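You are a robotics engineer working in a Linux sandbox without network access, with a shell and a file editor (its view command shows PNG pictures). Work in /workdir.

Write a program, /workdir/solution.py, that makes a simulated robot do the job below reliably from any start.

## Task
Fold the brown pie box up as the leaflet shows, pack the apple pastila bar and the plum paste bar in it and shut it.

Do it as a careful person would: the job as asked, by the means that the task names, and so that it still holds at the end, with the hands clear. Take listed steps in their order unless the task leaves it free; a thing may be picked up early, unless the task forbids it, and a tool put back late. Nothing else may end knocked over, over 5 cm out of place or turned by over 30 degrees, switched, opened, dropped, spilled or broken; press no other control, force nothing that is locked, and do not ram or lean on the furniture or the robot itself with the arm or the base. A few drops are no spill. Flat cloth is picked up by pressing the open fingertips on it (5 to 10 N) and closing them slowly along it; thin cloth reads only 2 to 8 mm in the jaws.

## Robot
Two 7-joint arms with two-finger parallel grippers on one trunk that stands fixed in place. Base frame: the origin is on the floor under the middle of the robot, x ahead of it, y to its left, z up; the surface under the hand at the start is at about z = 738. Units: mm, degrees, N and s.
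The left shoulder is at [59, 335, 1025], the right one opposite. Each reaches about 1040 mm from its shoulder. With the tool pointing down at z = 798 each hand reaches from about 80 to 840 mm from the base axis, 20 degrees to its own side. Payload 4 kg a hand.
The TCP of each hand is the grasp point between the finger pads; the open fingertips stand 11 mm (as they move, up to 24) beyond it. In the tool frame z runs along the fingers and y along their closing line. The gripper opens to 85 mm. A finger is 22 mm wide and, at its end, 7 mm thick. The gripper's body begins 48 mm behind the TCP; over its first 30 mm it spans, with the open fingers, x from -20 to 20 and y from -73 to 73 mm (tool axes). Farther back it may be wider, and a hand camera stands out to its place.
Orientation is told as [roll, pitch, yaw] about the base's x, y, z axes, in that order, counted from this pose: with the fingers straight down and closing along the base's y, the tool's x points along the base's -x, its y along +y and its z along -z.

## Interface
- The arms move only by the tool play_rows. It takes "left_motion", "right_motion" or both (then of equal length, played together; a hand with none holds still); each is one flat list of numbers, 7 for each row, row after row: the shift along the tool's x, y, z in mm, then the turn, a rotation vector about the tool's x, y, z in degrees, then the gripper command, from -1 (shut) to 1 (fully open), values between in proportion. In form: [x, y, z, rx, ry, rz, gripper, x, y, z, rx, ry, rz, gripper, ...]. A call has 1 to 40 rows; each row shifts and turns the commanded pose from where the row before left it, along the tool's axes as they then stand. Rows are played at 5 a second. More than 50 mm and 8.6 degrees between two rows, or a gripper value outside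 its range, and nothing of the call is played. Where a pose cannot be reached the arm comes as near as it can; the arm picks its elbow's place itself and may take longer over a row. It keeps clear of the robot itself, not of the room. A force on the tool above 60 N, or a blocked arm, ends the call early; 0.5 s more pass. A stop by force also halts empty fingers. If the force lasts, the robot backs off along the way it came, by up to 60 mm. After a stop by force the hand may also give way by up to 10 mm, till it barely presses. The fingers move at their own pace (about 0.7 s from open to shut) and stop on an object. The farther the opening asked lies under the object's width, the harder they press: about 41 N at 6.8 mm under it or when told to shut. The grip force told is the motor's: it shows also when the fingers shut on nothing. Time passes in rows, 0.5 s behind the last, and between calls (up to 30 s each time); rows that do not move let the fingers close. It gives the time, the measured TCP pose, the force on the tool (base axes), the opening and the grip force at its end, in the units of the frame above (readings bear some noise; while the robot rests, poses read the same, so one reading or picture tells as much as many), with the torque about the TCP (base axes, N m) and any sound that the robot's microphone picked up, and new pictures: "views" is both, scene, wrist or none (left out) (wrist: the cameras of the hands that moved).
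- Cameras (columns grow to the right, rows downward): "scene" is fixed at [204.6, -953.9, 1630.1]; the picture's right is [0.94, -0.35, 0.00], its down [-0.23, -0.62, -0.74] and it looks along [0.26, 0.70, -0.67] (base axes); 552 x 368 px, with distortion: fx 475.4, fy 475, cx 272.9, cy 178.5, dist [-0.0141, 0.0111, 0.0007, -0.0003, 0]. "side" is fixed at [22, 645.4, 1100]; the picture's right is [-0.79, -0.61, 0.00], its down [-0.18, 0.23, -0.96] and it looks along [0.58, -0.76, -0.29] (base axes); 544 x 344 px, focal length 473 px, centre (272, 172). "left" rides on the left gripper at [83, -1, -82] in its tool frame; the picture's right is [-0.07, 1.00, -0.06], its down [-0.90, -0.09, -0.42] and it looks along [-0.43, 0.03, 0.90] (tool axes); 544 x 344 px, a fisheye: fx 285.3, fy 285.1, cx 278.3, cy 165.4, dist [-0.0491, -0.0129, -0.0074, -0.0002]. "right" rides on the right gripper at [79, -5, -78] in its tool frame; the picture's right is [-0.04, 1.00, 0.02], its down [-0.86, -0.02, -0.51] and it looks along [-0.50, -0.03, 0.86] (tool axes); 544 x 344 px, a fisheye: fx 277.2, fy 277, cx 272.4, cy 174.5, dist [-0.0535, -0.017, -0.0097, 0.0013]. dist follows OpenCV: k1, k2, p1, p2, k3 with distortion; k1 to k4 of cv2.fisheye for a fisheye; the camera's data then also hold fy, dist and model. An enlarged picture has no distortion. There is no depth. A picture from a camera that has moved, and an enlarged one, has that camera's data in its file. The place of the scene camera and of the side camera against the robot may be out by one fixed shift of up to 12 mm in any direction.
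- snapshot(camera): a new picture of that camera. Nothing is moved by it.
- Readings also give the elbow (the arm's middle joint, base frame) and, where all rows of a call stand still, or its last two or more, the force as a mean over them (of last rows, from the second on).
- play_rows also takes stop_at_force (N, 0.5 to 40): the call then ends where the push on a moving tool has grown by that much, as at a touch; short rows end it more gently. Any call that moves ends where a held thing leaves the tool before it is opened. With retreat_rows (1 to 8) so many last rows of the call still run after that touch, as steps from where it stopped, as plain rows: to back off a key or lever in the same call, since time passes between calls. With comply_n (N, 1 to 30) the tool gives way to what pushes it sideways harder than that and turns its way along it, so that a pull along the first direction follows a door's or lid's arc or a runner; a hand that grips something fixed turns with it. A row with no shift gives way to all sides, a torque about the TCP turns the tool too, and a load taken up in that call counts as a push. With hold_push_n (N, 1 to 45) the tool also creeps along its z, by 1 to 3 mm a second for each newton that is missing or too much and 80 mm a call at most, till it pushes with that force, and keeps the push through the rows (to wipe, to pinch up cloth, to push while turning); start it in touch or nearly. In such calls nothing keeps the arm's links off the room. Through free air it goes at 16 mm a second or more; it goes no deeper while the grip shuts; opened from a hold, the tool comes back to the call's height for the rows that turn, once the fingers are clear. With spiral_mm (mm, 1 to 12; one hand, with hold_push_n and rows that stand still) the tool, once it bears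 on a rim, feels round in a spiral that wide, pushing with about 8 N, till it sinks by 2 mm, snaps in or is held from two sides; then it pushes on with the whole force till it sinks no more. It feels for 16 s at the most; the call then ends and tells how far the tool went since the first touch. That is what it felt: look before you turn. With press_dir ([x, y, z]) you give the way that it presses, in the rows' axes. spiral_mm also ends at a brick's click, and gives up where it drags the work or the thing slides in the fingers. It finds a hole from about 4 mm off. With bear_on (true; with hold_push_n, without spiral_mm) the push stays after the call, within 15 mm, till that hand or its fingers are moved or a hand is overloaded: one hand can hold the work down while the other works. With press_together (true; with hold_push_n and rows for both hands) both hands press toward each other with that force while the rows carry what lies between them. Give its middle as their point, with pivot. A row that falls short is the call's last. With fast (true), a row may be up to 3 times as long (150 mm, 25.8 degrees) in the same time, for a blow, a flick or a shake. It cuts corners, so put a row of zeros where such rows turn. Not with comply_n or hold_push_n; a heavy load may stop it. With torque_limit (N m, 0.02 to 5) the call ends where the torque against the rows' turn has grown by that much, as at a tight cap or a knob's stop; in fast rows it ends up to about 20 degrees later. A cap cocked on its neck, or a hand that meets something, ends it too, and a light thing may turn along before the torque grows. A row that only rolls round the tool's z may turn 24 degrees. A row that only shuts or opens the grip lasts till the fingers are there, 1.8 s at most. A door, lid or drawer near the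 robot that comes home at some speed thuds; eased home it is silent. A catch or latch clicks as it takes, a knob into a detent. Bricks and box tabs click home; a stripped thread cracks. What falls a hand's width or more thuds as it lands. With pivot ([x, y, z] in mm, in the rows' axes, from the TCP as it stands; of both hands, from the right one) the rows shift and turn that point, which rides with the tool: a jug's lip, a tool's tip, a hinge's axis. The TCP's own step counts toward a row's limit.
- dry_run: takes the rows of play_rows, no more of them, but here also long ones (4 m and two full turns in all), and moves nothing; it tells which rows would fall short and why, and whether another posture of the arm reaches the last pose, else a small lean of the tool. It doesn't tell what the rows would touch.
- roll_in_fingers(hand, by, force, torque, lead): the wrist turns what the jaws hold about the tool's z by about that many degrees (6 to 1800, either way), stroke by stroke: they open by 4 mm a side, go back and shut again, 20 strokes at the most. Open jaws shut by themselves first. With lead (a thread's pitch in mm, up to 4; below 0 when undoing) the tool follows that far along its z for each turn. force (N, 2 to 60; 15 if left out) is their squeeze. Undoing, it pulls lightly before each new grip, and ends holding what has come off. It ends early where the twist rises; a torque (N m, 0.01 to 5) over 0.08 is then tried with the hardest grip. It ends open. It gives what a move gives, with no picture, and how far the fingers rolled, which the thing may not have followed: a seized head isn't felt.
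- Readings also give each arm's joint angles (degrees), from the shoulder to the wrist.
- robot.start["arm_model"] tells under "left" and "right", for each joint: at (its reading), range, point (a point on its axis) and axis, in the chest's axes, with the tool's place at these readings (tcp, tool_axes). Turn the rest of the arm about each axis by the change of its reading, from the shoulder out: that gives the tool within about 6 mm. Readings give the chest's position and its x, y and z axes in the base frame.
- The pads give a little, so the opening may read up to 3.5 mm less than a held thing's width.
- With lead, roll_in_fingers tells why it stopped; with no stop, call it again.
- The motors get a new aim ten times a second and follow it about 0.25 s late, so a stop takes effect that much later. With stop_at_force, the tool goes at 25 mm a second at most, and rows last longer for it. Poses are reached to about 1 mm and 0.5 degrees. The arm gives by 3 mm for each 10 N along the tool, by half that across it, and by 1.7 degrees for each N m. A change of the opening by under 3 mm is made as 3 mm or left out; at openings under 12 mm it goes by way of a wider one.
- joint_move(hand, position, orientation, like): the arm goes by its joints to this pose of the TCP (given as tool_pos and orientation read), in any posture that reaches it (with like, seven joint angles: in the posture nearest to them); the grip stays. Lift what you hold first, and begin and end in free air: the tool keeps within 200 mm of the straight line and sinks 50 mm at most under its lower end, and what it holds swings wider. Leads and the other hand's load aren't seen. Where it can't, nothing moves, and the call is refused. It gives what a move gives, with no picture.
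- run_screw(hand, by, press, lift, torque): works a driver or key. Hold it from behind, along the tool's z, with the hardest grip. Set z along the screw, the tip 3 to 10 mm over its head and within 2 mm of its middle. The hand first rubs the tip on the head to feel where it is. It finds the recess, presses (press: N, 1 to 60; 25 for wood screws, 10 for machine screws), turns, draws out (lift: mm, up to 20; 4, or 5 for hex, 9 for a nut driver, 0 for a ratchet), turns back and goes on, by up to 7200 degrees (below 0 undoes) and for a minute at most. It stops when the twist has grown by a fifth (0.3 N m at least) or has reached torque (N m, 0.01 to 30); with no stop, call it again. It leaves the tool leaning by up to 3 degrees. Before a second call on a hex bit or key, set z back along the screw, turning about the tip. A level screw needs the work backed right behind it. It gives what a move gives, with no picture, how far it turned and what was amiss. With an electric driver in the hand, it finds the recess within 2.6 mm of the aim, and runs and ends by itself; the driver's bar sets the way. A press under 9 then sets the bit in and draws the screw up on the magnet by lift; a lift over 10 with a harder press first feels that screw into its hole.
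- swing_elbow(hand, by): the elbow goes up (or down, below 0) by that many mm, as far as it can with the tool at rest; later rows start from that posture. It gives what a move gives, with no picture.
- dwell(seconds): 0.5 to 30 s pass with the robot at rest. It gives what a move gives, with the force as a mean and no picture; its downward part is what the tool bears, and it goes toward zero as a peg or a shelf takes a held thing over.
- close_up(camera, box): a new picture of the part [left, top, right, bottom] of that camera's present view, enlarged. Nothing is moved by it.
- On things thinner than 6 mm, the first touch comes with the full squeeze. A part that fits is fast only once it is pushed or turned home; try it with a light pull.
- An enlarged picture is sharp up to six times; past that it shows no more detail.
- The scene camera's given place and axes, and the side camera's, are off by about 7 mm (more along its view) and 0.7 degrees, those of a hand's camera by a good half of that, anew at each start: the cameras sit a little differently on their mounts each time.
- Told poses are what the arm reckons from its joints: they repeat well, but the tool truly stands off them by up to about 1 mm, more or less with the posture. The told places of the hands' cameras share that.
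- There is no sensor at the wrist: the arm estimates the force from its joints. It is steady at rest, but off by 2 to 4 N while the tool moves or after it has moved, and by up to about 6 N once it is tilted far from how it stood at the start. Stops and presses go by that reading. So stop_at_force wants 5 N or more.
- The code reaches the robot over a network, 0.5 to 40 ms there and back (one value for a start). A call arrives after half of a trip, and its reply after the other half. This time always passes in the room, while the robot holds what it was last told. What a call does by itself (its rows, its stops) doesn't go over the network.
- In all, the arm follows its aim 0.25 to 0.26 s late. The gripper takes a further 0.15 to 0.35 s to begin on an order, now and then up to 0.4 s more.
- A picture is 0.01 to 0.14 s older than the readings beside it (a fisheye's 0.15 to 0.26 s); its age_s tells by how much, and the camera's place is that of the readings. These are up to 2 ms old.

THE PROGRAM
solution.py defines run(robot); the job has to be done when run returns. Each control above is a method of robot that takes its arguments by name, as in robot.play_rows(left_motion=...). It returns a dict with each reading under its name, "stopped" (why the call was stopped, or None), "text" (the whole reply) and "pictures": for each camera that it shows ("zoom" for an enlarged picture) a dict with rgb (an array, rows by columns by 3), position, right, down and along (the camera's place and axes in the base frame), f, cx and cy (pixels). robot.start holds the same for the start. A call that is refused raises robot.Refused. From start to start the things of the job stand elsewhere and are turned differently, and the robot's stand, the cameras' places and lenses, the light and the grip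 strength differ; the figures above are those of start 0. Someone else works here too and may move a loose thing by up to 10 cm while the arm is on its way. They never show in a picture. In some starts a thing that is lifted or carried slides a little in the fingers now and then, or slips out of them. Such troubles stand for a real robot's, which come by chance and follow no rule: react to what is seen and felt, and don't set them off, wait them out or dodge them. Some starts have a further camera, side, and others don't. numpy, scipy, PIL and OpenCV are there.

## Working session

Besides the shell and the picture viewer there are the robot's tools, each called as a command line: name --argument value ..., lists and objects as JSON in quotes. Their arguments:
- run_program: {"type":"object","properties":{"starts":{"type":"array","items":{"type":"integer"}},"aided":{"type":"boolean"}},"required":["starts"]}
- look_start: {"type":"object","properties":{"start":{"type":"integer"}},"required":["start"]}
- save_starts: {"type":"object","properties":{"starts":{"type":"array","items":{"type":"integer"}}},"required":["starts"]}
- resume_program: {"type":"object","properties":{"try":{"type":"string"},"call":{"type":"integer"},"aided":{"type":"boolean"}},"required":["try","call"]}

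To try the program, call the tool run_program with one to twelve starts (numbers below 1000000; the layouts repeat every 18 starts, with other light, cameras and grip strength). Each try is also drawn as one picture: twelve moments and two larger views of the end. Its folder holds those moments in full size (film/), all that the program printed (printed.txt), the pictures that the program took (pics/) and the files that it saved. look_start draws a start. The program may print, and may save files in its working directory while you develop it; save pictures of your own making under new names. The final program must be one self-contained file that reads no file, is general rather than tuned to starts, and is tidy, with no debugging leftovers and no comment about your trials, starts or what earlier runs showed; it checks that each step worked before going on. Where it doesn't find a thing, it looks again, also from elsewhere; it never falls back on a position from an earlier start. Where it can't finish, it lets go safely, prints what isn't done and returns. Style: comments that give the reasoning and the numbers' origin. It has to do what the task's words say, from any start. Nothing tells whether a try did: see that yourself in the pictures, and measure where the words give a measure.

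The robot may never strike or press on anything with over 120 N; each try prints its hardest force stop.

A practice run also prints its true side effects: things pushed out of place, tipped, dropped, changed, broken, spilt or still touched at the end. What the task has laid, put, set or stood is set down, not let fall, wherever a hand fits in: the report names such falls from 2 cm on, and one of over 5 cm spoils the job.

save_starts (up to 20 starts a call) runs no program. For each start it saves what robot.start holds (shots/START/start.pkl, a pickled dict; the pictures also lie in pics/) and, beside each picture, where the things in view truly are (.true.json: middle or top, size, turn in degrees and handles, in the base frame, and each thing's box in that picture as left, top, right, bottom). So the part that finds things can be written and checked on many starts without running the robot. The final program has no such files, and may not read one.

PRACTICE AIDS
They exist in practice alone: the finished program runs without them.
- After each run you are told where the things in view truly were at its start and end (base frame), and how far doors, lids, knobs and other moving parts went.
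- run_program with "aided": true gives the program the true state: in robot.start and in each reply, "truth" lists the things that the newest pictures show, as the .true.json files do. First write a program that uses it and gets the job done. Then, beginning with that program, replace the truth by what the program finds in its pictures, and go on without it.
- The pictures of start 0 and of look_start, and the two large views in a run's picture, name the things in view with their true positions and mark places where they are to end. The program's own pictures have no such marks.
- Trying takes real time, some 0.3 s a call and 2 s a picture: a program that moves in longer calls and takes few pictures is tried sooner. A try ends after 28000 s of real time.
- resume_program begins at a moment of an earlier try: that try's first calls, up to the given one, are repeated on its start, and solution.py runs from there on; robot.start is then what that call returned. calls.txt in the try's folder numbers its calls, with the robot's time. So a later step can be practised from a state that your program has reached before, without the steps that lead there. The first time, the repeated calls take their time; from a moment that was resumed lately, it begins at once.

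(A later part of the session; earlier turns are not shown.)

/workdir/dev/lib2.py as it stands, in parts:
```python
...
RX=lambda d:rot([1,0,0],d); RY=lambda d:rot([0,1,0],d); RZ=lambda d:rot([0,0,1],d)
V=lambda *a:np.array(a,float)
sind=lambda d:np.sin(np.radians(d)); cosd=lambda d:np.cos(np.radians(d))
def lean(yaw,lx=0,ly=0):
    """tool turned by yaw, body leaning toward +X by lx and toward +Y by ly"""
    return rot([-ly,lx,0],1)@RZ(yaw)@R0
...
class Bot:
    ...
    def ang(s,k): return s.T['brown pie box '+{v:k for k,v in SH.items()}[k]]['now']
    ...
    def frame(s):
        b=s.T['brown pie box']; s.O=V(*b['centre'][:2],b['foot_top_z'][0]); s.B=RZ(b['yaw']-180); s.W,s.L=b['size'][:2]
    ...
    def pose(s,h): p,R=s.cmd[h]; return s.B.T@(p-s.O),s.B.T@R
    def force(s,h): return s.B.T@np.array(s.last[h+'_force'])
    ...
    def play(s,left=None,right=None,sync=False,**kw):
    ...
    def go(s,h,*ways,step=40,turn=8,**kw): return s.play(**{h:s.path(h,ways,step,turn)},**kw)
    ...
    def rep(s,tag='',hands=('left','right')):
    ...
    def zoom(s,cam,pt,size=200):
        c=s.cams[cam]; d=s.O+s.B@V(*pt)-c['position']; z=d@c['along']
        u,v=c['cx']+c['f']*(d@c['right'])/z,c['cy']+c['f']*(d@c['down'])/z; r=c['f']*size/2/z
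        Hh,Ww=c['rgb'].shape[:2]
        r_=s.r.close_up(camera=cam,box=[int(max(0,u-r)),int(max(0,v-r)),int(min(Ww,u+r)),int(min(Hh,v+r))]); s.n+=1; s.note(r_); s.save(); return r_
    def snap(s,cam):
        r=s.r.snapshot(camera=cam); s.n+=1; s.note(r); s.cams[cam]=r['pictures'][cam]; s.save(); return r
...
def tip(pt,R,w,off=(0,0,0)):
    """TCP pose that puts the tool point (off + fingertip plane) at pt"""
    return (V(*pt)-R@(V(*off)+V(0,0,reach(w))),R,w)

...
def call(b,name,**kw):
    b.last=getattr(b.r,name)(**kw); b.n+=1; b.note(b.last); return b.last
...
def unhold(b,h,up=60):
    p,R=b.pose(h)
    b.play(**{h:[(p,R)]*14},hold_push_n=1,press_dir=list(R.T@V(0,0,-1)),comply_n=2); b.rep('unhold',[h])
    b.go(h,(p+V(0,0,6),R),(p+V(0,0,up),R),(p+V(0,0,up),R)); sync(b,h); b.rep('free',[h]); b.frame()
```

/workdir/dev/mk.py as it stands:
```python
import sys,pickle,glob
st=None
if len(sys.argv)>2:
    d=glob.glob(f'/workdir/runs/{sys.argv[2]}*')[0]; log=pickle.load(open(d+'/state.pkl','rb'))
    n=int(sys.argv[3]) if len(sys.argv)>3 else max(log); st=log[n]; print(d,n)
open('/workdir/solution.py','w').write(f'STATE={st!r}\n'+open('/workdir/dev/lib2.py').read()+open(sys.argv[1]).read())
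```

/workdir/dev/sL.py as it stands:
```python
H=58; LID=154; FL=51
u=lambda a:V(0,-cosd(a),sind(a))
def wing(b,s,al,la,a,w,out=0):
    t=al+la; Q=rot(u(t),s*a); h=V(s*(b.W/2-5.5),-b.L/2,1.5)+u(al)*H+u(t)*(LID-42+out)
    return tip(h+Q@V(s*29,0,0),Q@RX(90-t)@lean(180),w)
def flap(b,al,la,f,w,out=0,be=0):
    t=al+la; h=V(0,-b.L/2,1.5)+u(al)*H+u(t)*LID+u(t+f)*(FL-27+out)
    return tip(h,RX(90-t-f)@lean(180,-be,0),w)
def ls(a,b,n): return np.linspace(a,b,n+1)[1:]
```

View /workdir/tmp/m.png

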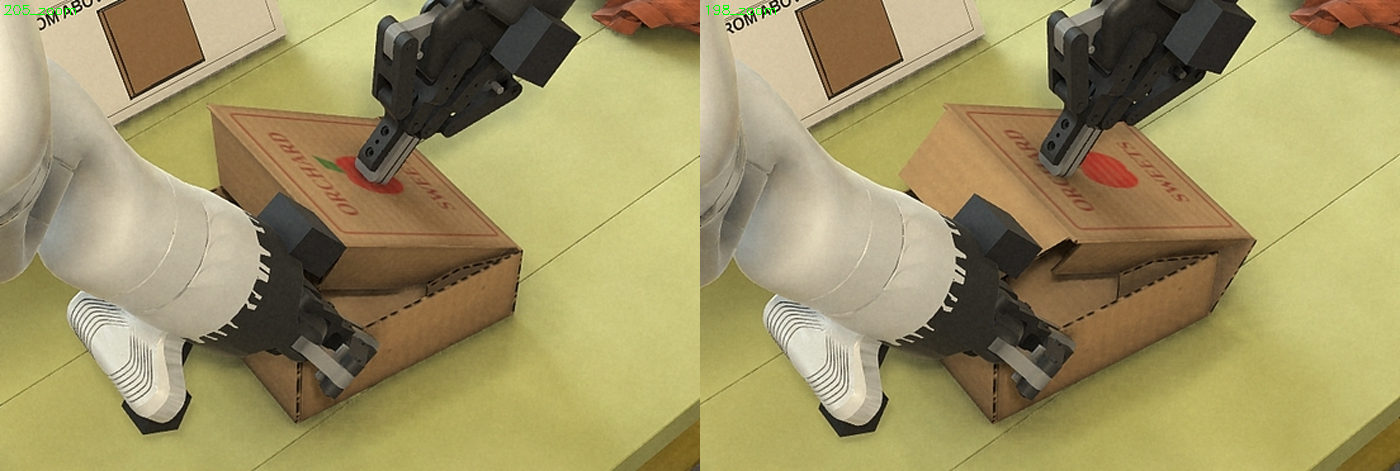

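```bash
cd /workdir
cat dev/sL.py - > dev/sD.py <<'E'
def lidphase(b):
    W,L=b.W,b.L; RF=lean(180,-12,0); G=tip((0,L/2-3.5,24),RF,0)
    unhold(b,'right',100)
    b.go('left',(G[0]+V(0,80,0),RF,0),step=10); b.rep('shift',['left']); b.frame()
    def tilt(way,t):
        c=V(0,L/2+1.5,0); Q=RX(-t); return (c+Q@(way[0]-c),Q@way[1],way[2])
    T=28
    b.go('right',tip((-100,-220,160),lean(135,0,-30),85),tip((-110,-380,260),lean(180,0,-62),85))
    b.play(left=[tilt(G,t) for t in np.linspace(0,T,10)]); b.rep('tilt',['left'])
    b.go('right',tilt(wing(b,-1,-3,0,0,85,110),T),tilt(wing(b,-1,-3,0,0,85),T),step=25); b.play(right=[tilt(wing(b,-1,-3,0,0,0),T)]*3); b.rep('fork')
    ts=np.linspace(T,0,12)
    b.play(left=[tilt(G,t) for t in ts],right=[tilt(wing(b,-1,T-t,0,0,0),t) for t in ts])
    b.play(right=[wing(b,-1,al,0,0,0) for al in ls(T,88,12)]); b.rep('back')
    A=32
    b.play(left=[tilt(G,t) for t in ts[::-1]],right=[tilt(wing(b,-1,al,0,0,0),t) for t,al in zip(ts[::-1],np.linspace(88,A,12))])
    def crease(s,al):
        P=lambda a,w,out=0: tilt(wing(b,s,al,0,a,w,out),T)
        b.play(right=[P(0,0)]*3+[P(a,0) for a in ls(0,102,14)]+[P(102,0)]*15); b.rep('wing')
        b.play(right=[P(a,0) for a in ls(102,56,7)]+[P(56,40)]*3)
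        b.go('right',P(56,40,110),step=25); b.rep('off',[])
    crease(-1,A); al=b.ang('bw')
    b.go('right',tilt(wing(b,1,al,0,0,85,110),T),tilt(wing(b,1,al,0,0,85),T),step=25); crease(1,al); al=b.ang('bw')
    b.go('right',tilt(flap(b,al,0,0,85,45),T),tilt(flap(b,al,0,0,85),T),step=25); b.play(right=[tilt(flap(b,al,0,0,0),T)]*3); b.rep('pinch')
    q=ls((T,al,0),(0,1,100),20)
    b.play(left=[tilt(G,t) for t,_,_ in q],right=[tilt(flap(b,a,0,f,0),t) for t,a,f in q]+[flap(b,1,0,100,0)]*10); b.rep('flap')
    R=lean(180)
    def farc(a,r=36): return tip(V(0,-L/2-H-LID,1.5)+u(a)*r+u(a-90)*1.5,R,30,(0,15,0))
    b.play(right=[flap(b,1,0,100,30)]*2); b.go('right',*[farc(a) for a in (100,115,130,145,160,176)],step=6); b.play(right=[farc(176)]*28); b.rep('over')
    b.go('right',*[farc(a) for a in (150,125,100,85)],farc(88,75),step=8); b.rep('off',[])
    R=lean(90)
    for s in (1,-1):
        def at(x,n): return tip(V(s*(W/2-5.5+x),-L/2-H-72,1.5+n),R,0,(0,7*s,0))
        def arc(a,r=37): return at(r*cosd(a)+1.5*sind(a),r*sind(a)-1.5*cosd(a))
        b.go('right',at(48,90),at(48,18),step=25)
        b.go('right',at(25,24),at(6,33),*[arc(a) for a in (100,115,130,145,160,176)],step=6); b.play(right=[arc(176)]*5); b.rep('over')
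        b.go('right',arc(135),arc(115),arc(90),at(20,50),at(20,90),step=10); b.rep('off',[])
    b.go('right',(lid(b,30,0,70,-25,-90)[0]+V(0,0,60),lean(180,0,-40),0),tilt(lid(b,-2,0,70,-15,-90,T),T))
    b.play(left=[tilt(G,t) for t in np.linspace(0,T,10)]); b.rep('tilt',['left'])
    b.go('right',tilt(lid(b,-2,0,70,-15,0,T),T),tilt(lid(b,0,0,70,T=T),T),step=20)
    b.play(left=[tilt(G,t) for t in ts],right=[tilt(lid(b,(T-t)*1.2,(T-t)*.3,70,T=t),t) for t in ts]); b.rep('down')
    b.play(right=[lid(b,al,la,s) for al,la,s in ls((T*1.2,T*.3,70),(90,22,74),16)]+[lid(b,90,22,74)]*22); b.rep('up')
    b.play(right=[lid(b,al,la,74) for al,la in ls((90,22),(24,4),16)]); b.rep('rest')
def lid(b,al,la,s,n=-1.5,y=0,T=0):
    t=al+la; R=RX(max(104-t,35+T))@lean(270)
    return tip(V(0,-b.L/2+y,1.5)+u(al)*H+u(t)*s+u(t+90)*n,R,0,(11 if t+T<145 else -11,0,0))
def bar(b,name,Y,regrip):
    b.snap('scene'); t=b.T[name]; c=b.B.T@(V(*t['centre'])-b.O); yaw=(t['yaw']-b.T['brown pie box']['yaw']+90)%180+90; R=lean(yaw); w=t['size'][1]
    b.go('left',tip((*c[:2],130),R,w+16),tip(c-V(0,0,6),R,w+16),step=25); g=tip(c-V(0,0,6),R,w); b.play(left=[(g[0],R,w-2)]*4); b.rep('grip',['left']); print(b.last['left_grip_force'])
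    R2=lean(180); P=lambda y,z,o=w-2: (tip((0,y,z),R2,w)[0],R2,o); y0=0 if regrip else Y
    b.go('left',(g[0]+V(0,0,80),R),P(y0,100),P(y0,14),step=20); b.go('left',P(y0,7),step=3); b.play(left=[P(y0,7,w+5)]*3); b.rep('set',['left'])
    if regrip:
        b.go('left',P(y0,17,w+5),step=5); b.play(left=[P(y0,17)]*4); b.go('left',P(y0,19),P(Y,19),P(Y,17),step=5); b.play(left=[P(Y,17,w+5)]*3); b.rep('shift',['left'])
    b.go('left',P(Y,100,w+5),step=15); b.snap('scene'); print(b.B.T@(V(*b.T[name]['centre'])-b.O))
def close(b):
    W,L=b.W,b.L; RT=lean(90,0,55)
    b.go('left',tip((0,L/2+40,100),RT,80),tip((0,L/2+14,35),RT,80,(11,0,0)),tip((0,L/2+3,35),RT,80,(11,0,0))); b.rep('stop',['left'])
    for al,la,s,y in ((45,10,70,0),(65,15,71,0),(90,25,73,1),(90,45,76,2),(90,60,80,2),(90,70,84,2),(90,80,88,2),(90,90,92,2)):
        b.go('right',lid(b,al,la,s,y=y),step=5); b.rep(f'{al},{la}',['right'])
        if np.linalg.norm(b.force('right'))>12: b.zoom('scene',(0,0,50),300); return
    b.go('right',lid(b,90,90,96,3),lid(b,90,90,96,3),step=2); b.rep('press'); call(b,'dwell',seconds=6); b.zoom('scene',(0,0,50),300)
    b.go('right',lid(b,90,90,95,-6),lid(b,90,90,95,-150),step=10); b.rep('off'); call(b,'dwell',seconds=3); b.snap('scene'); b.rep('end',[]); b.zoom('scene',(0,0,50),300)
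def run(robot):
    b=Bot(robot); b.frame(); W,L=b.W,b.L
    lidphase(b)
    p,R=b.pose('left'); b.play(left=[(p,R,30)]*2); b.go('left',(p+V(0,0,90),R)); b.rep('free',[]); b.frame()
    bar(b,'apple pastila bar',L/2-50,True); bar(b,'plum paste bar',-L/2+42,False); b.frame()
    close(b)
E
python3 dev/mk.py dev/sD.py 033 97
```

```text
/workdir/runs/033_start16 97
```

resume_program --try "033_start16" --call 97 --aided true

```text
start 16: the program ran to its end; ended at 491 s after 77 calls; force stops 0; side effects: none; picture: runs/040_start16/film.png
truly, at the start (base frame, mm): brown pie box middle [550.0, -223.0, 742.0], turned 166.0 degrees; apple pastila bar middle [498.0, 128.0, 761.0], turned 167.0 degrees; brown pie box inside top [550.0, -225.0, 743.0], turned 166.0 degrees; plum paste bar middle [519.0, 204.0, 761.0], turned 170.0 degrees; sweets board middle [517.0, 166.0, 747.0], turned 75.0 degrees; brown pie box right side middle [450.0, -199.0, 742.0], turned to -0.0 degrees (shut 90.0, open 0.0); brown pie box right back ear middle [424.0, -306.0, 742.0], turned to 0.0 degrees (shut 90.0, open 0.0); brown pie box back wall middle [524.0, -333.0, 742.0], turned to -0.0 degrees (shut 90.0, open 0.0); brown pie box right front ear middle [476.0, -93.0, 742.0], turned to -0.0 degrees (shut 90.0, open 0.0); brown pie box left side middle [651.0, -248.0, 742.0], turned to -0.0 degrees (shut 90.0, open 0.0); brown pie box front wall middle [577.0, -114.0, 742.0], turned to -0.0 degrees (shut 90.0, open 0.0); brown pie box left back ear middle [625.0, -354.0, 742.0], turned to 0.0 degrees (shut 90.0, open 0.0); brown pie box right lid wing middle [408.0, -420.0, 742.0], turned to 0.0 degrees (shut 90.0, open 0.0); brown pie box lid middle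 [499.0, -438.0, 742.0], turned to 0.0 degrees (shut 90.0, open 0.0); brown pie box wall top middle [584.0, -82.0, 742.0], turned to -0.0 degrees (shut 90.0, open 0.0); brown pie box inner wall middle [592.0, -51.0, 742.0], turned to 0.0 degrees (shut 90.0, open 0.0)
truly, at the end (base frame, mm): brown pie box middle [561.0, -146.0, 742.0], turned 168.0 degrees; apple pastila bar middle [570.0, -114.0, 754.0], turned 168.0 degrees; brown pie box inside top [561.0, -148.0, 743.0], turned 168.0 degrees; plum paste bar middle [519.0, 204.0, 761.0], turned 170.0 degrees; brown pie box front wall middle [578.0, -63.0, 771.0], turned to 89.5 degrees (shut 90.0, open 0.0); brown pie box inner wall middle [577.0, -70.0, 772.0], turned to 94.7 degrees (shut 90.0, open 0.0); brown pie box wall top middle [577.0, -67.0, 800.0], turned to 84.6 degrees (shut 90.0, open 0.0); brown pie box left front ear middle [622.0, -76.0, 771.0], turned to 89.6 degrees (shut 90.0, open 0.0); brown pie box right front ear middle [532.0, -57.0, 771.0], turned to 89.6 degrees (shut 90.0, open 0.0); brown pie box left side middle [634.0, -161.0, 771.0], turned to 89.0 degrees (shut 90.0, open 0.0); brown pie box right side middle [488.0, -131.0, 771.0], turned to 89.0 degrees (shut 90.0, open 0.0); brown pie box left back ear middle [589.0, -235.0, 771.0], turned to 87.6 degrees (shut 90.0, open 0.0); brown pie box right back ear middle [500.0, -216.0, 771.0], turned to 87.7 degrees (shut 90.0, open 0.0); brown pie box back wall middle [538.0, -256.0, 742.0], turned to -0.0 degrees (shut 90.0, open 0.0); sweets board middle [517.0, 166.0, 747.0], turned 75.0 degrees; pie box leaflet middle [877.0, -170.0, 873.0], turned -94.0 degrees
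truly, parts that move: brown pie box right side turns from 90 (shut) to 0 (open) degrees: -0 at the start, -0 to 89 on the way, 89 at the end; brown pie box right back ear turns from 90 (shut) to 0 (open) degrees: 0 at the start, 0 to 89.4 on the way, 87.7 at the end; brown pie box back wall turns from 90 (shut) to 0 (open) degrees: -0 at the start, -23.9 to 86.6 on the way, -0 at the end; brown pie box right front ear turns from 90 (shut) to 0 (open) degrees: -0 at the start, -0 to 89.6 on the way, 89.6 at the end; brown pie box left side turns from 90 (shut) to 0 (open) degrees: -0 at the start, -0 to 89 on the way, 89 at the end; brown pie box front wall turns from 90 (shut) to 0 (open) degrees: -0 at the start, -0 to 90.4 on the way, 89.5 at the end; brown pie box left back ear turns from 90 (shut) to 0 (open) degrees: 0 at the start, 0 to 89.4 on the way, 87.6 at the end; brown pie box right lid wing turns from 90 (shut) to 0 (open) degrees: 0 at the start, -0.2 to 164.7 on the way, 89.2 at the end
 e[-1 -0 1] F[-3 2 -1] g10 | r e[-1 0 1] F[0 -1 0] g3 | fwg=102 box[-2, 10, 40] y168 t27
114 off | bw=35 fwg=56 box[-2, 10, 40] y168 t27
116 pinch | l e[-2 -0 1] F[0 -1 -1] g10 | r e[-1 1 1] F[-0 0 -0] g3 | lid=-0 box[-2, 10, 40] y168 t27
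117 flap | l e[-0 2 3] F[-0 4 -1] g10 | r e[-1 -2 -0] F[-0 -5 3] g3 | flap=100 box[-1, 2, 2] y168 t1
120 over | l e[-1 -1 2] F[1 1 -2] g10 | r e[-0 0 2] F[-1 -2 4] g30 | bw=0 flap=172 box[-1, 0, 1] y168 t0
121 off | flap=102 box[-2, -1, 2] y168 t0
124 over | l e[-2 -1 2] F[-3 -1 0] g10 | r e[0 1 4] F[0 0 6] g0 | fwg=160 box[-6, -1, 2] y166 t0
125 off | bw=2 fwg=86 box[-3, -2, 2] y168 t0
128 over | l e[-1 -1 2] F[3 -1 -0] g10 | r e[1 1 2] F[-3 1 6] g0 | bw=0 nw=165 box[2, -1, 1] y171 t0
129 off | nw=89 box[-1, -1, 1] y169 t0
131 tilt | l e[-1 -0 2] F[-0 0 -1] g10 | lid=-3 flap=105 box[-2, 9, 40] y168 t27
133 down | l e[-2 -1 2] F[2 -0 -3] g10 | r e[-0 1 -0] F[-1 -0 2] g0 | lid=-0 flap=101 box[-3, -2, 1] y168 t0
134 up | l e[-2 -1 2] F[-2 0 -1] g10 | r e[-0 0 -0] F[1 -0 0] g0 |  box[-3, -2, 1] y168 t0
135 rest | l e[-2 -1 2] F[0 -1 -2] g10 | r e[0 0 -0] F[-2 1 2] g0 |  box[-3, -2, 1] y168 t0
137 free | fw=90 wt=85 box[-3, -2, 1] y168 t0
140 grip | l e[-3 -1 3] F[-1 -1 1] g44 |  box[0, 0, 2] y168 t0
17.2
143 set | l e[-1 -1 4] F[-1 -1 -1] g50 |  box[0, 0, 2] y168 t0
147 shift | l e[-2 -1 2] F[-0 -3 3] g49 |  box[0, 0, 3] y168 t1
[ 2.1501543  33.17192844 14.        ]
152 grip | l e[-3 -1 4] F[0 1 2] g41 |  box[0, 0, 2] y168 t0
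30.4
   >> 153 ['stopped in row 2 (left hand): the held thing left the tool; the commanded pose is now the measured one']
156 set | l e[-0 0 -1] F[0 1 -0] g49 |  box[0, 0, 2] y168 t0
[-113.85129102  333.61936924   21.        ]
159 stop | l e[-0 0 -2] F[-1 2 -0] g80 | flap=100 box[0, 0, 2] y168 t0
160 45,10 | r e[-0 0 0] F[-0 -2 -1] g0 |  box[0, 0, 2] y168 t0
161 65,15 | r e[-0 -0 0] F[-1 -1 -0] g0 |  box[0, 0, 2] y168 t0
162 90,25 | r e[0 -0 -1] F[-0 -0 1] g0 |  box[0, 0, 2] y168 t0
163 90,45 | r e[-0 -1 0] F[-0 -2 1] g0 |  box[0, 0, 2] y168 t0
164 90,60 | r e[0 0 -1] F[-1 -1 1] g0 |  box[0, 0, 2] y168 t0
165 90,70 | r e[0 -0 -0] F[0 -1 -0] g0 |  box[0, 0, 2] y168 t0
166 90,80 | r e[-0 -0 -0] F[-0 1 0] g0 |  box[0, 0, 2] y168 t0
167 90,90 | r e[-0 -1 -0] F[-1 -0 2] g0 |  box[0, 0, 2] y168 t0
168 press | l e[-0 0 -1] F[0 1 -1] g80 | r e[-0 -0 -0] F[-3 -0 1] g0 |  box[0, 0, 2] y168 t0
171 off | l e[-0 0 -1] F[0 1 -1] g80 | r e[-0 -1 1] F[-1 0 -1] g0 |  box[0, 0, 2] y168 t0
173 end |  box[0, 0, 2] y168 t0
```

```bash
cd /workdir; ls; ls dev runs tmp
```

```text
dev
pics
runs
shots
solution.py
start0
tmp
dev:
cam.py
kin.py
lib0.py
lib1.py
lib2.py
mk.py
sA.py
sB.py
sC.py
sD.py
sL.py
s_close1.py
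s_front1.py
s_lid1.py
s_roll1.py

runs:
002_start6
003_start5
004_start6
005_start16
006_start16
007_start16
008_start16
009_start16
010_start16
011_start16
012_start16
013_start16
014_start16
015_start16
016_start16
017_start16
018_start16
019_start16
020_start16
021_start16
022_start16
023_start16
024_start16
025_start16
026_start16
027_start16
028_start16
029_start16
030_start16
031_start16
032_start16
033_start16
034_start16
035_start16
036_start16
037_start16
038_start16
039_start16
040_start16

tmp:
fitk.py
m.png
m_left0.png
m_left1.png
m_right0.png
m_right1.png
m_scene0.png
m_scene1.png
m_side0.png
m_side1.png
mont.py
s0.png
s1.png
s10.png
s11.png
s12.png
s13.png
s14.png
s15.png
s16.png
s17.png
s2.png
s3.png
s4.png
s5.png
s6.png
s7.png
s8.png
s9.png
truth.py
```

```bash
cd /workdir; cat dev/lib2.py; cat dev/mk.py
```

```text
import numpy as np, cv2, pickle, json, time, re
from scipy.spatial.transform import Rotation as Rot
R0=np.diag([-1.,1.,-1.])
def rpy(o): return Rot.from_euler('xyz',o,degrees=True).as_matrix()@R0
def torpy(R): return Rot.from_matrix(R@R0).as_euler('xyz',degrees=True)
def rot(ax,deg): return Rot.from_rotvec(np.radians(deg)*np.array(ax,float)).as_matrix()
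RX=lambda d:rot([1,0,0],d); RY=lambda d:rot([0,1,0],d); RZ=lambda d:rot([0,0,1],d)
V=lambda *a:np.array(a,float)
sind=lambda d:np.sin(np.radians(d)); cosd=lambda d:np.cos(np.radians(d))
def lean(yaw,lx=0,ly=0):
    """tool turned by yaw, body leaning toward +X by lx and toward +Y by ly"""
    return rot([-ly,lx,0],1)@RZ(yaw)@R0
SH={'right side':'ns','left side':'fs','right front ear':'nfe','left front ear':'ffe','right back ear':'nbe','left back ear':'fbe','front wall':'fw','wall top':'wt','inner wall':'iw','back wall':'bw','lid':'lid','right lid wing':'nw','left lid wing':'fwg','lid flap':'flap'}
class Bot:
    def __init__(s,robot):
        s.r=robot; s.last=robot.start; s.T={}; s.n=0; s.shown={}; s.cams=dict(robot.start.get('pictures',{}))
        s.open={h:min(85,s.last[h+'_gripper_width']) for h in('left','right')}
        for h in s.open:
            if s.open[h]<2: s.open[h]=0
        s.O=np.zeros(3); s.B=np.eye(3); s.note(s.last)
        s.cmd={h:s.meas_base(h) for h in('left','right')}; s.log={}
        if STATE: s.__dict__.update(pickle.loads(STATE)); s.note(s.last)
    def save(s):
        s.log[s.n]=pickle.dumps({k:v for k,v in s.__dict__.items() if k not in('r','last','log','cams')}|{'cams':{c:{k:(v if k!='rgb' else np.zeros(v.shape[:2]+(0,))) for k,v in p.items()} for c,p in s.cams.items()}})
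        pickle.dump(s.log,open('state.pkl','wb'))
        with open('readings.txt','a') as f: print(json.dumps({k:v for k,v in s.last.items() if k not in('text','pictures','truth')}|{'n':s.n,'cmd':{h:[c[0].tolist(),c[1].tolist()] for h,c in s.cmd.items()}}),file=f)
    def ang(s,k): return s.T['brown pie box '+{v:k for k,v in SH.items()}[k]]['now']
    def note(s,r):
        s.fresh=[t['name'] for t in r.get('truth',[])]
        for t in r.get('truth',[]): s.T[t['name']]=t
    def frame(s):
        b=s.T['brown pie box']; s.O=V(*b['centre'][:2],b['foot_top_z'][0]); s.B=RZ(b['yaw']-180); s.W,s.L=b['size'][:2]
    def meas_base(s,h): return np.array(s.last[h+'_tool_pos'],float),rpy(s.last[h+'_orientation'])
    def meas(s,h): p,R=s.meas_base(h); return s.B.T@(p-s.O),s.B.T@R
    def pose(s,h): p,R=s.cmd[h]; return s.B.T@(p-s.O),s.B.T@R
    def force(s,h): return s.B.T@np.array(s.last[h+'_force'])
    def line(s,a,b,step=40,turn=8):
        (p0,Ra),(p,R)=a[:2],b[:2]
        rv=Rot.from_matrix(Ra.T@R).as_rotvec()
        n=int(max(1,np.ceil(np.linalg.norm(p-p0)/step),np.ceil(np.degrees(np.linalg.norm(rv))/turn)))
        return [(p0+(p-p0)*k/n,Ra@Rot.from_rotvec(rv*k/n).as_matrix())+tuple(b[2:]) for k in range(1,n+1)]
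    def play(s,left=None,right=None,sync=False,**kw):
        paths={h:p for h,p in(('left',left),('right',right)) if p}
        n=max(map(len,paths.values()))
        for h in paths: paths[h]=list(paths[h])+[paths[h][-1]]*(n-len(paths[h]))
        i=0
        while i<n:
            args={}
            for h,path in paths.items():
                if sync: s.cmd[h]=s.meas_base(h)
                p0,Ra=s.cmd[h]; rows=[]
                for w in path[i:i+40]:
                    p,R=s.O+s.B@w[0],s.B@w[1]
                    if len(w)>2: s.open[h]=w[2]
                    rows+=[*(Ra.T@(p-p0)),*Rot.from_matrix(Ra.T@R).as_rotvec(degrees=True),s.open[h]/42.5-1]
                    p0,Ra=p,R
                s.cmd[h]=(p0,Ra); args[h+'_motion']=[float(x) for x in rows]
            s.last=s.r.play_rows(**args,**kw); s.n+=1; s.note(s.last)
            extra=[l for l in s.last['text'].split('\n') if not l.startswith(('clock','left_','right_','chest','right joints','left joints','stops so far')) and 'as much as was asked' not in l]
            if extra: print('   >>',s.n,extra)
            if 'out of reach' in s.last['text'] or 'short by' in s.last['text']: print(s.last['stopped']); raise RuntimeError('reach')
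            if s.last['stopped']:
                for h in s.cmd: s.cmd[h]=s.meas_base(h)
            s.save()
            if s.last['stopped'] and 'held thing left' in s.last['text']:
                i+=int(re.search(r'stopped in row (\d+)',s.last['text'])[1])-1; continue
            if s.last['stopped']: break
            i+=40
        return s.last
    def path(s,h,ways,step=40,turn=8):
        out=[];a=s.pose(h)
        for w in ways: out+=s.line(a,w,step,turn); a=w
        return out
    def go(s,h,*ways,step=40,turn=8,**kw): return s.play(**{h:s.path(h,ways,step,turn)},**kw)
    def both(s,l,r,step=40,turn=8,**kw): return s.play(left=s.path('left',l,step,turn),right=s.path('right',r,step,turn),**kw)
    def rep(s,tag='',hands=('left','right')):
        o=f'{s.n} {tag}'
        f=lambda v:'['+' '.join(f'{x:.0f}' for x in v)+']'
        for h in hands:
            p,R=s.meas(h); pc,Rc=s.pose(h)
            o+=f" | {h[0]} e{f(p-pc)} F{f(s.force(h))} g{s.last[h+'_gripper_width']:.0f}"
        o+=' | '+' '.join(f"{v}={s.T['brown pie box '+k]['now']:.0f}" for k,v in SH.items() if 'brown pie box '+k in s.fresh and abs(s.T['brown pie box '+k]['now']-s.shown.get(k,0))>.9)
        s.shown.update({k:s.T['brown pie box '+k]['now'] for k in SH if 'brown pie box '+k in s.fresh and abs(s.T['brown pie box '+k]['now']-s.shown.get(k,0))>.9})
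        if 'brown pie box' in s.fresh:
            b=s.T['brown pie box']; o+=f" box{np.round(s.B.T@(V(*b['centre'])-s.O)).astype(int).tolist()} y{b['yaw']:.0f} t{b['tilt']}"
        print(o)
    def zoom(s,cam,pt,size=200):
        c=s.cams[cam]; d=s.O+s.B@V(*pt)-c['position']; z=d@c['along']
        u,v=c['cx']+c['f']*(d@c['right'])/z,c['cy']+c['f']*(d@c['down'])/z; r=c['f']*size/2/z
        Hh,Ww=c['rgb'].shape[:2]
        r_=s.r.close_up(camera=cam,box=[int(max(0,u-r)),int(max(0,v-r)),int(min(Ww,u+r)),int(min(Hh,v+r))]); s.n+=1; s.note(r_); s.save(); return r_
    def snap(s,cam):
        r=s.r.snapshot(camera=cam); s.n+=1; s.note(r); s.cams[cam]=r['pictures'][cam]; s.save(); return r
def reach(w): return float(np.sqrt(57.5**2-(w/2-5.5)**2)-33)
def tip(pt,R,w,off=(0,0,0)):
    """TCP pose that puts the tool point (off + fingertip plane) at pt"""
    return (V(*pt)-R@(V(*off)+V(0,0,reach(w))),R,w)

def touch(b,h,d,f=6):
    p,R=b.pose(h); b.go(h,(p+V(*d),R),step=2,stop_at_force=f)
    if not b.last['stopped']: print('NO TOUCH')
def press(b,h,F=30):
    f0=b.force(h); c=.7 if h=='left' else .33
    p,R=b.pose(h); b.play(**{h:[(p+V(0,0,-F*c*.35),R)]+[(p+V(0,0,-F*c*.7),R)]*3})
    for k in range(2):
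        e=b.force(h)-f0-V(0,0,F); p,R=b.pose(h); b.play(**{h:[(p+e*V(.3,.3,c),R)]*3})
def unload(b,h,up=0):
    p,R=b.meas(h); R=b.pose(h)[1]; b.go(h,(p,R),(p+V(0,0,4),R),(p+V(0,0,4+up),R),step=20)
def tipof(b,h,off=(0,0,0),meas=False):
    p,R=b.meas(h) if meas else b.pose(h); return p+R@(V(*off)+V(0,0,reach(b.open[h])))
def call(b,name,**kw):
    b.last=getattr(b.r,name)(**kw); b.n+=1; b.note(b.last); return b.last
def posture(b,h,way):
    p,R=b.O+b.B@way[0],b.B@way[1]; s=1 if h=='left' else -1
    az=np.degrees(np.arctan2(p[1]-s*335,p[0]-59)); o=torpy(R)
    like=[-s*az,45,0,70,0,60,-s*((o[2]-az)%360-180)]
    call(b,'joint_move',hand=h,position=[float(x) for x in p],orientation=[float(x) for x in o],like=[float(x) for x in like])
    b.cmd[h]=(p,R); b.save(); print(h,b.last[h+'_joint angles'],np.round(b.meas(h)[0]-way[0],1))
def servo(b,h,d,F,f0,k=2.,n=2):
    d=V(*d)
    for i in range(n):
        e=F+(b.force(h)-f0)@d
        if abs(e)<1.5: break
        p,R=b.pose(h); b.play(**{h:[(p+d*e/k,R)]*3})
def sync(b,h):
    b.cmd[h]=b.meas_base(h); b.save()
def hold(b,h,pt,R,F=40,top=60):
    b.go(h,tip((*pt,top),R,0),tip((*pt,14),R,0),tip((*pt,9),R,0)); p,R=b.pose(h)
    b.play(**{h:[(p,R)]*16},hold_push_n=F,press_dir=list(R.T@V(0,0,-1)),bear_on=True,comply_n=2); b.rep('hold',[h]); b.frame()
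def unhold(b,h,up=60):
    p,R=b.pose(h)
    b.play(**{h:[(p,R)]*14},hold_push_n=1,press_dir=list(R.T@V(0,0,-1)),comply_n=2); b.rep('unhold',[h])
    b.go(h,(p+V(0,0,6),R),(p+V(0,0,up),R),(p+V(0,0,up),R)); sync(b,h); b.rep('free',[h]); b.frame()
import sys,pickle,glob
st=None
if len(sys.argv)>2:
    d=glob.glob(f'/workdir/runs/{sys.argv[2]}*')[0]; log=pickle.load(open(d+'/state.pkl','rb'))
    n=int(sys.argv[3]) if len(sys.argv)>3 else max(log); st=log[n]; print(d,n)
open('/workdir/solution.py','w').write(f'STATE={st!r}\n'+open('/workdir/dev/lib2.py').read()+open(sys.argv[1]).read())
```

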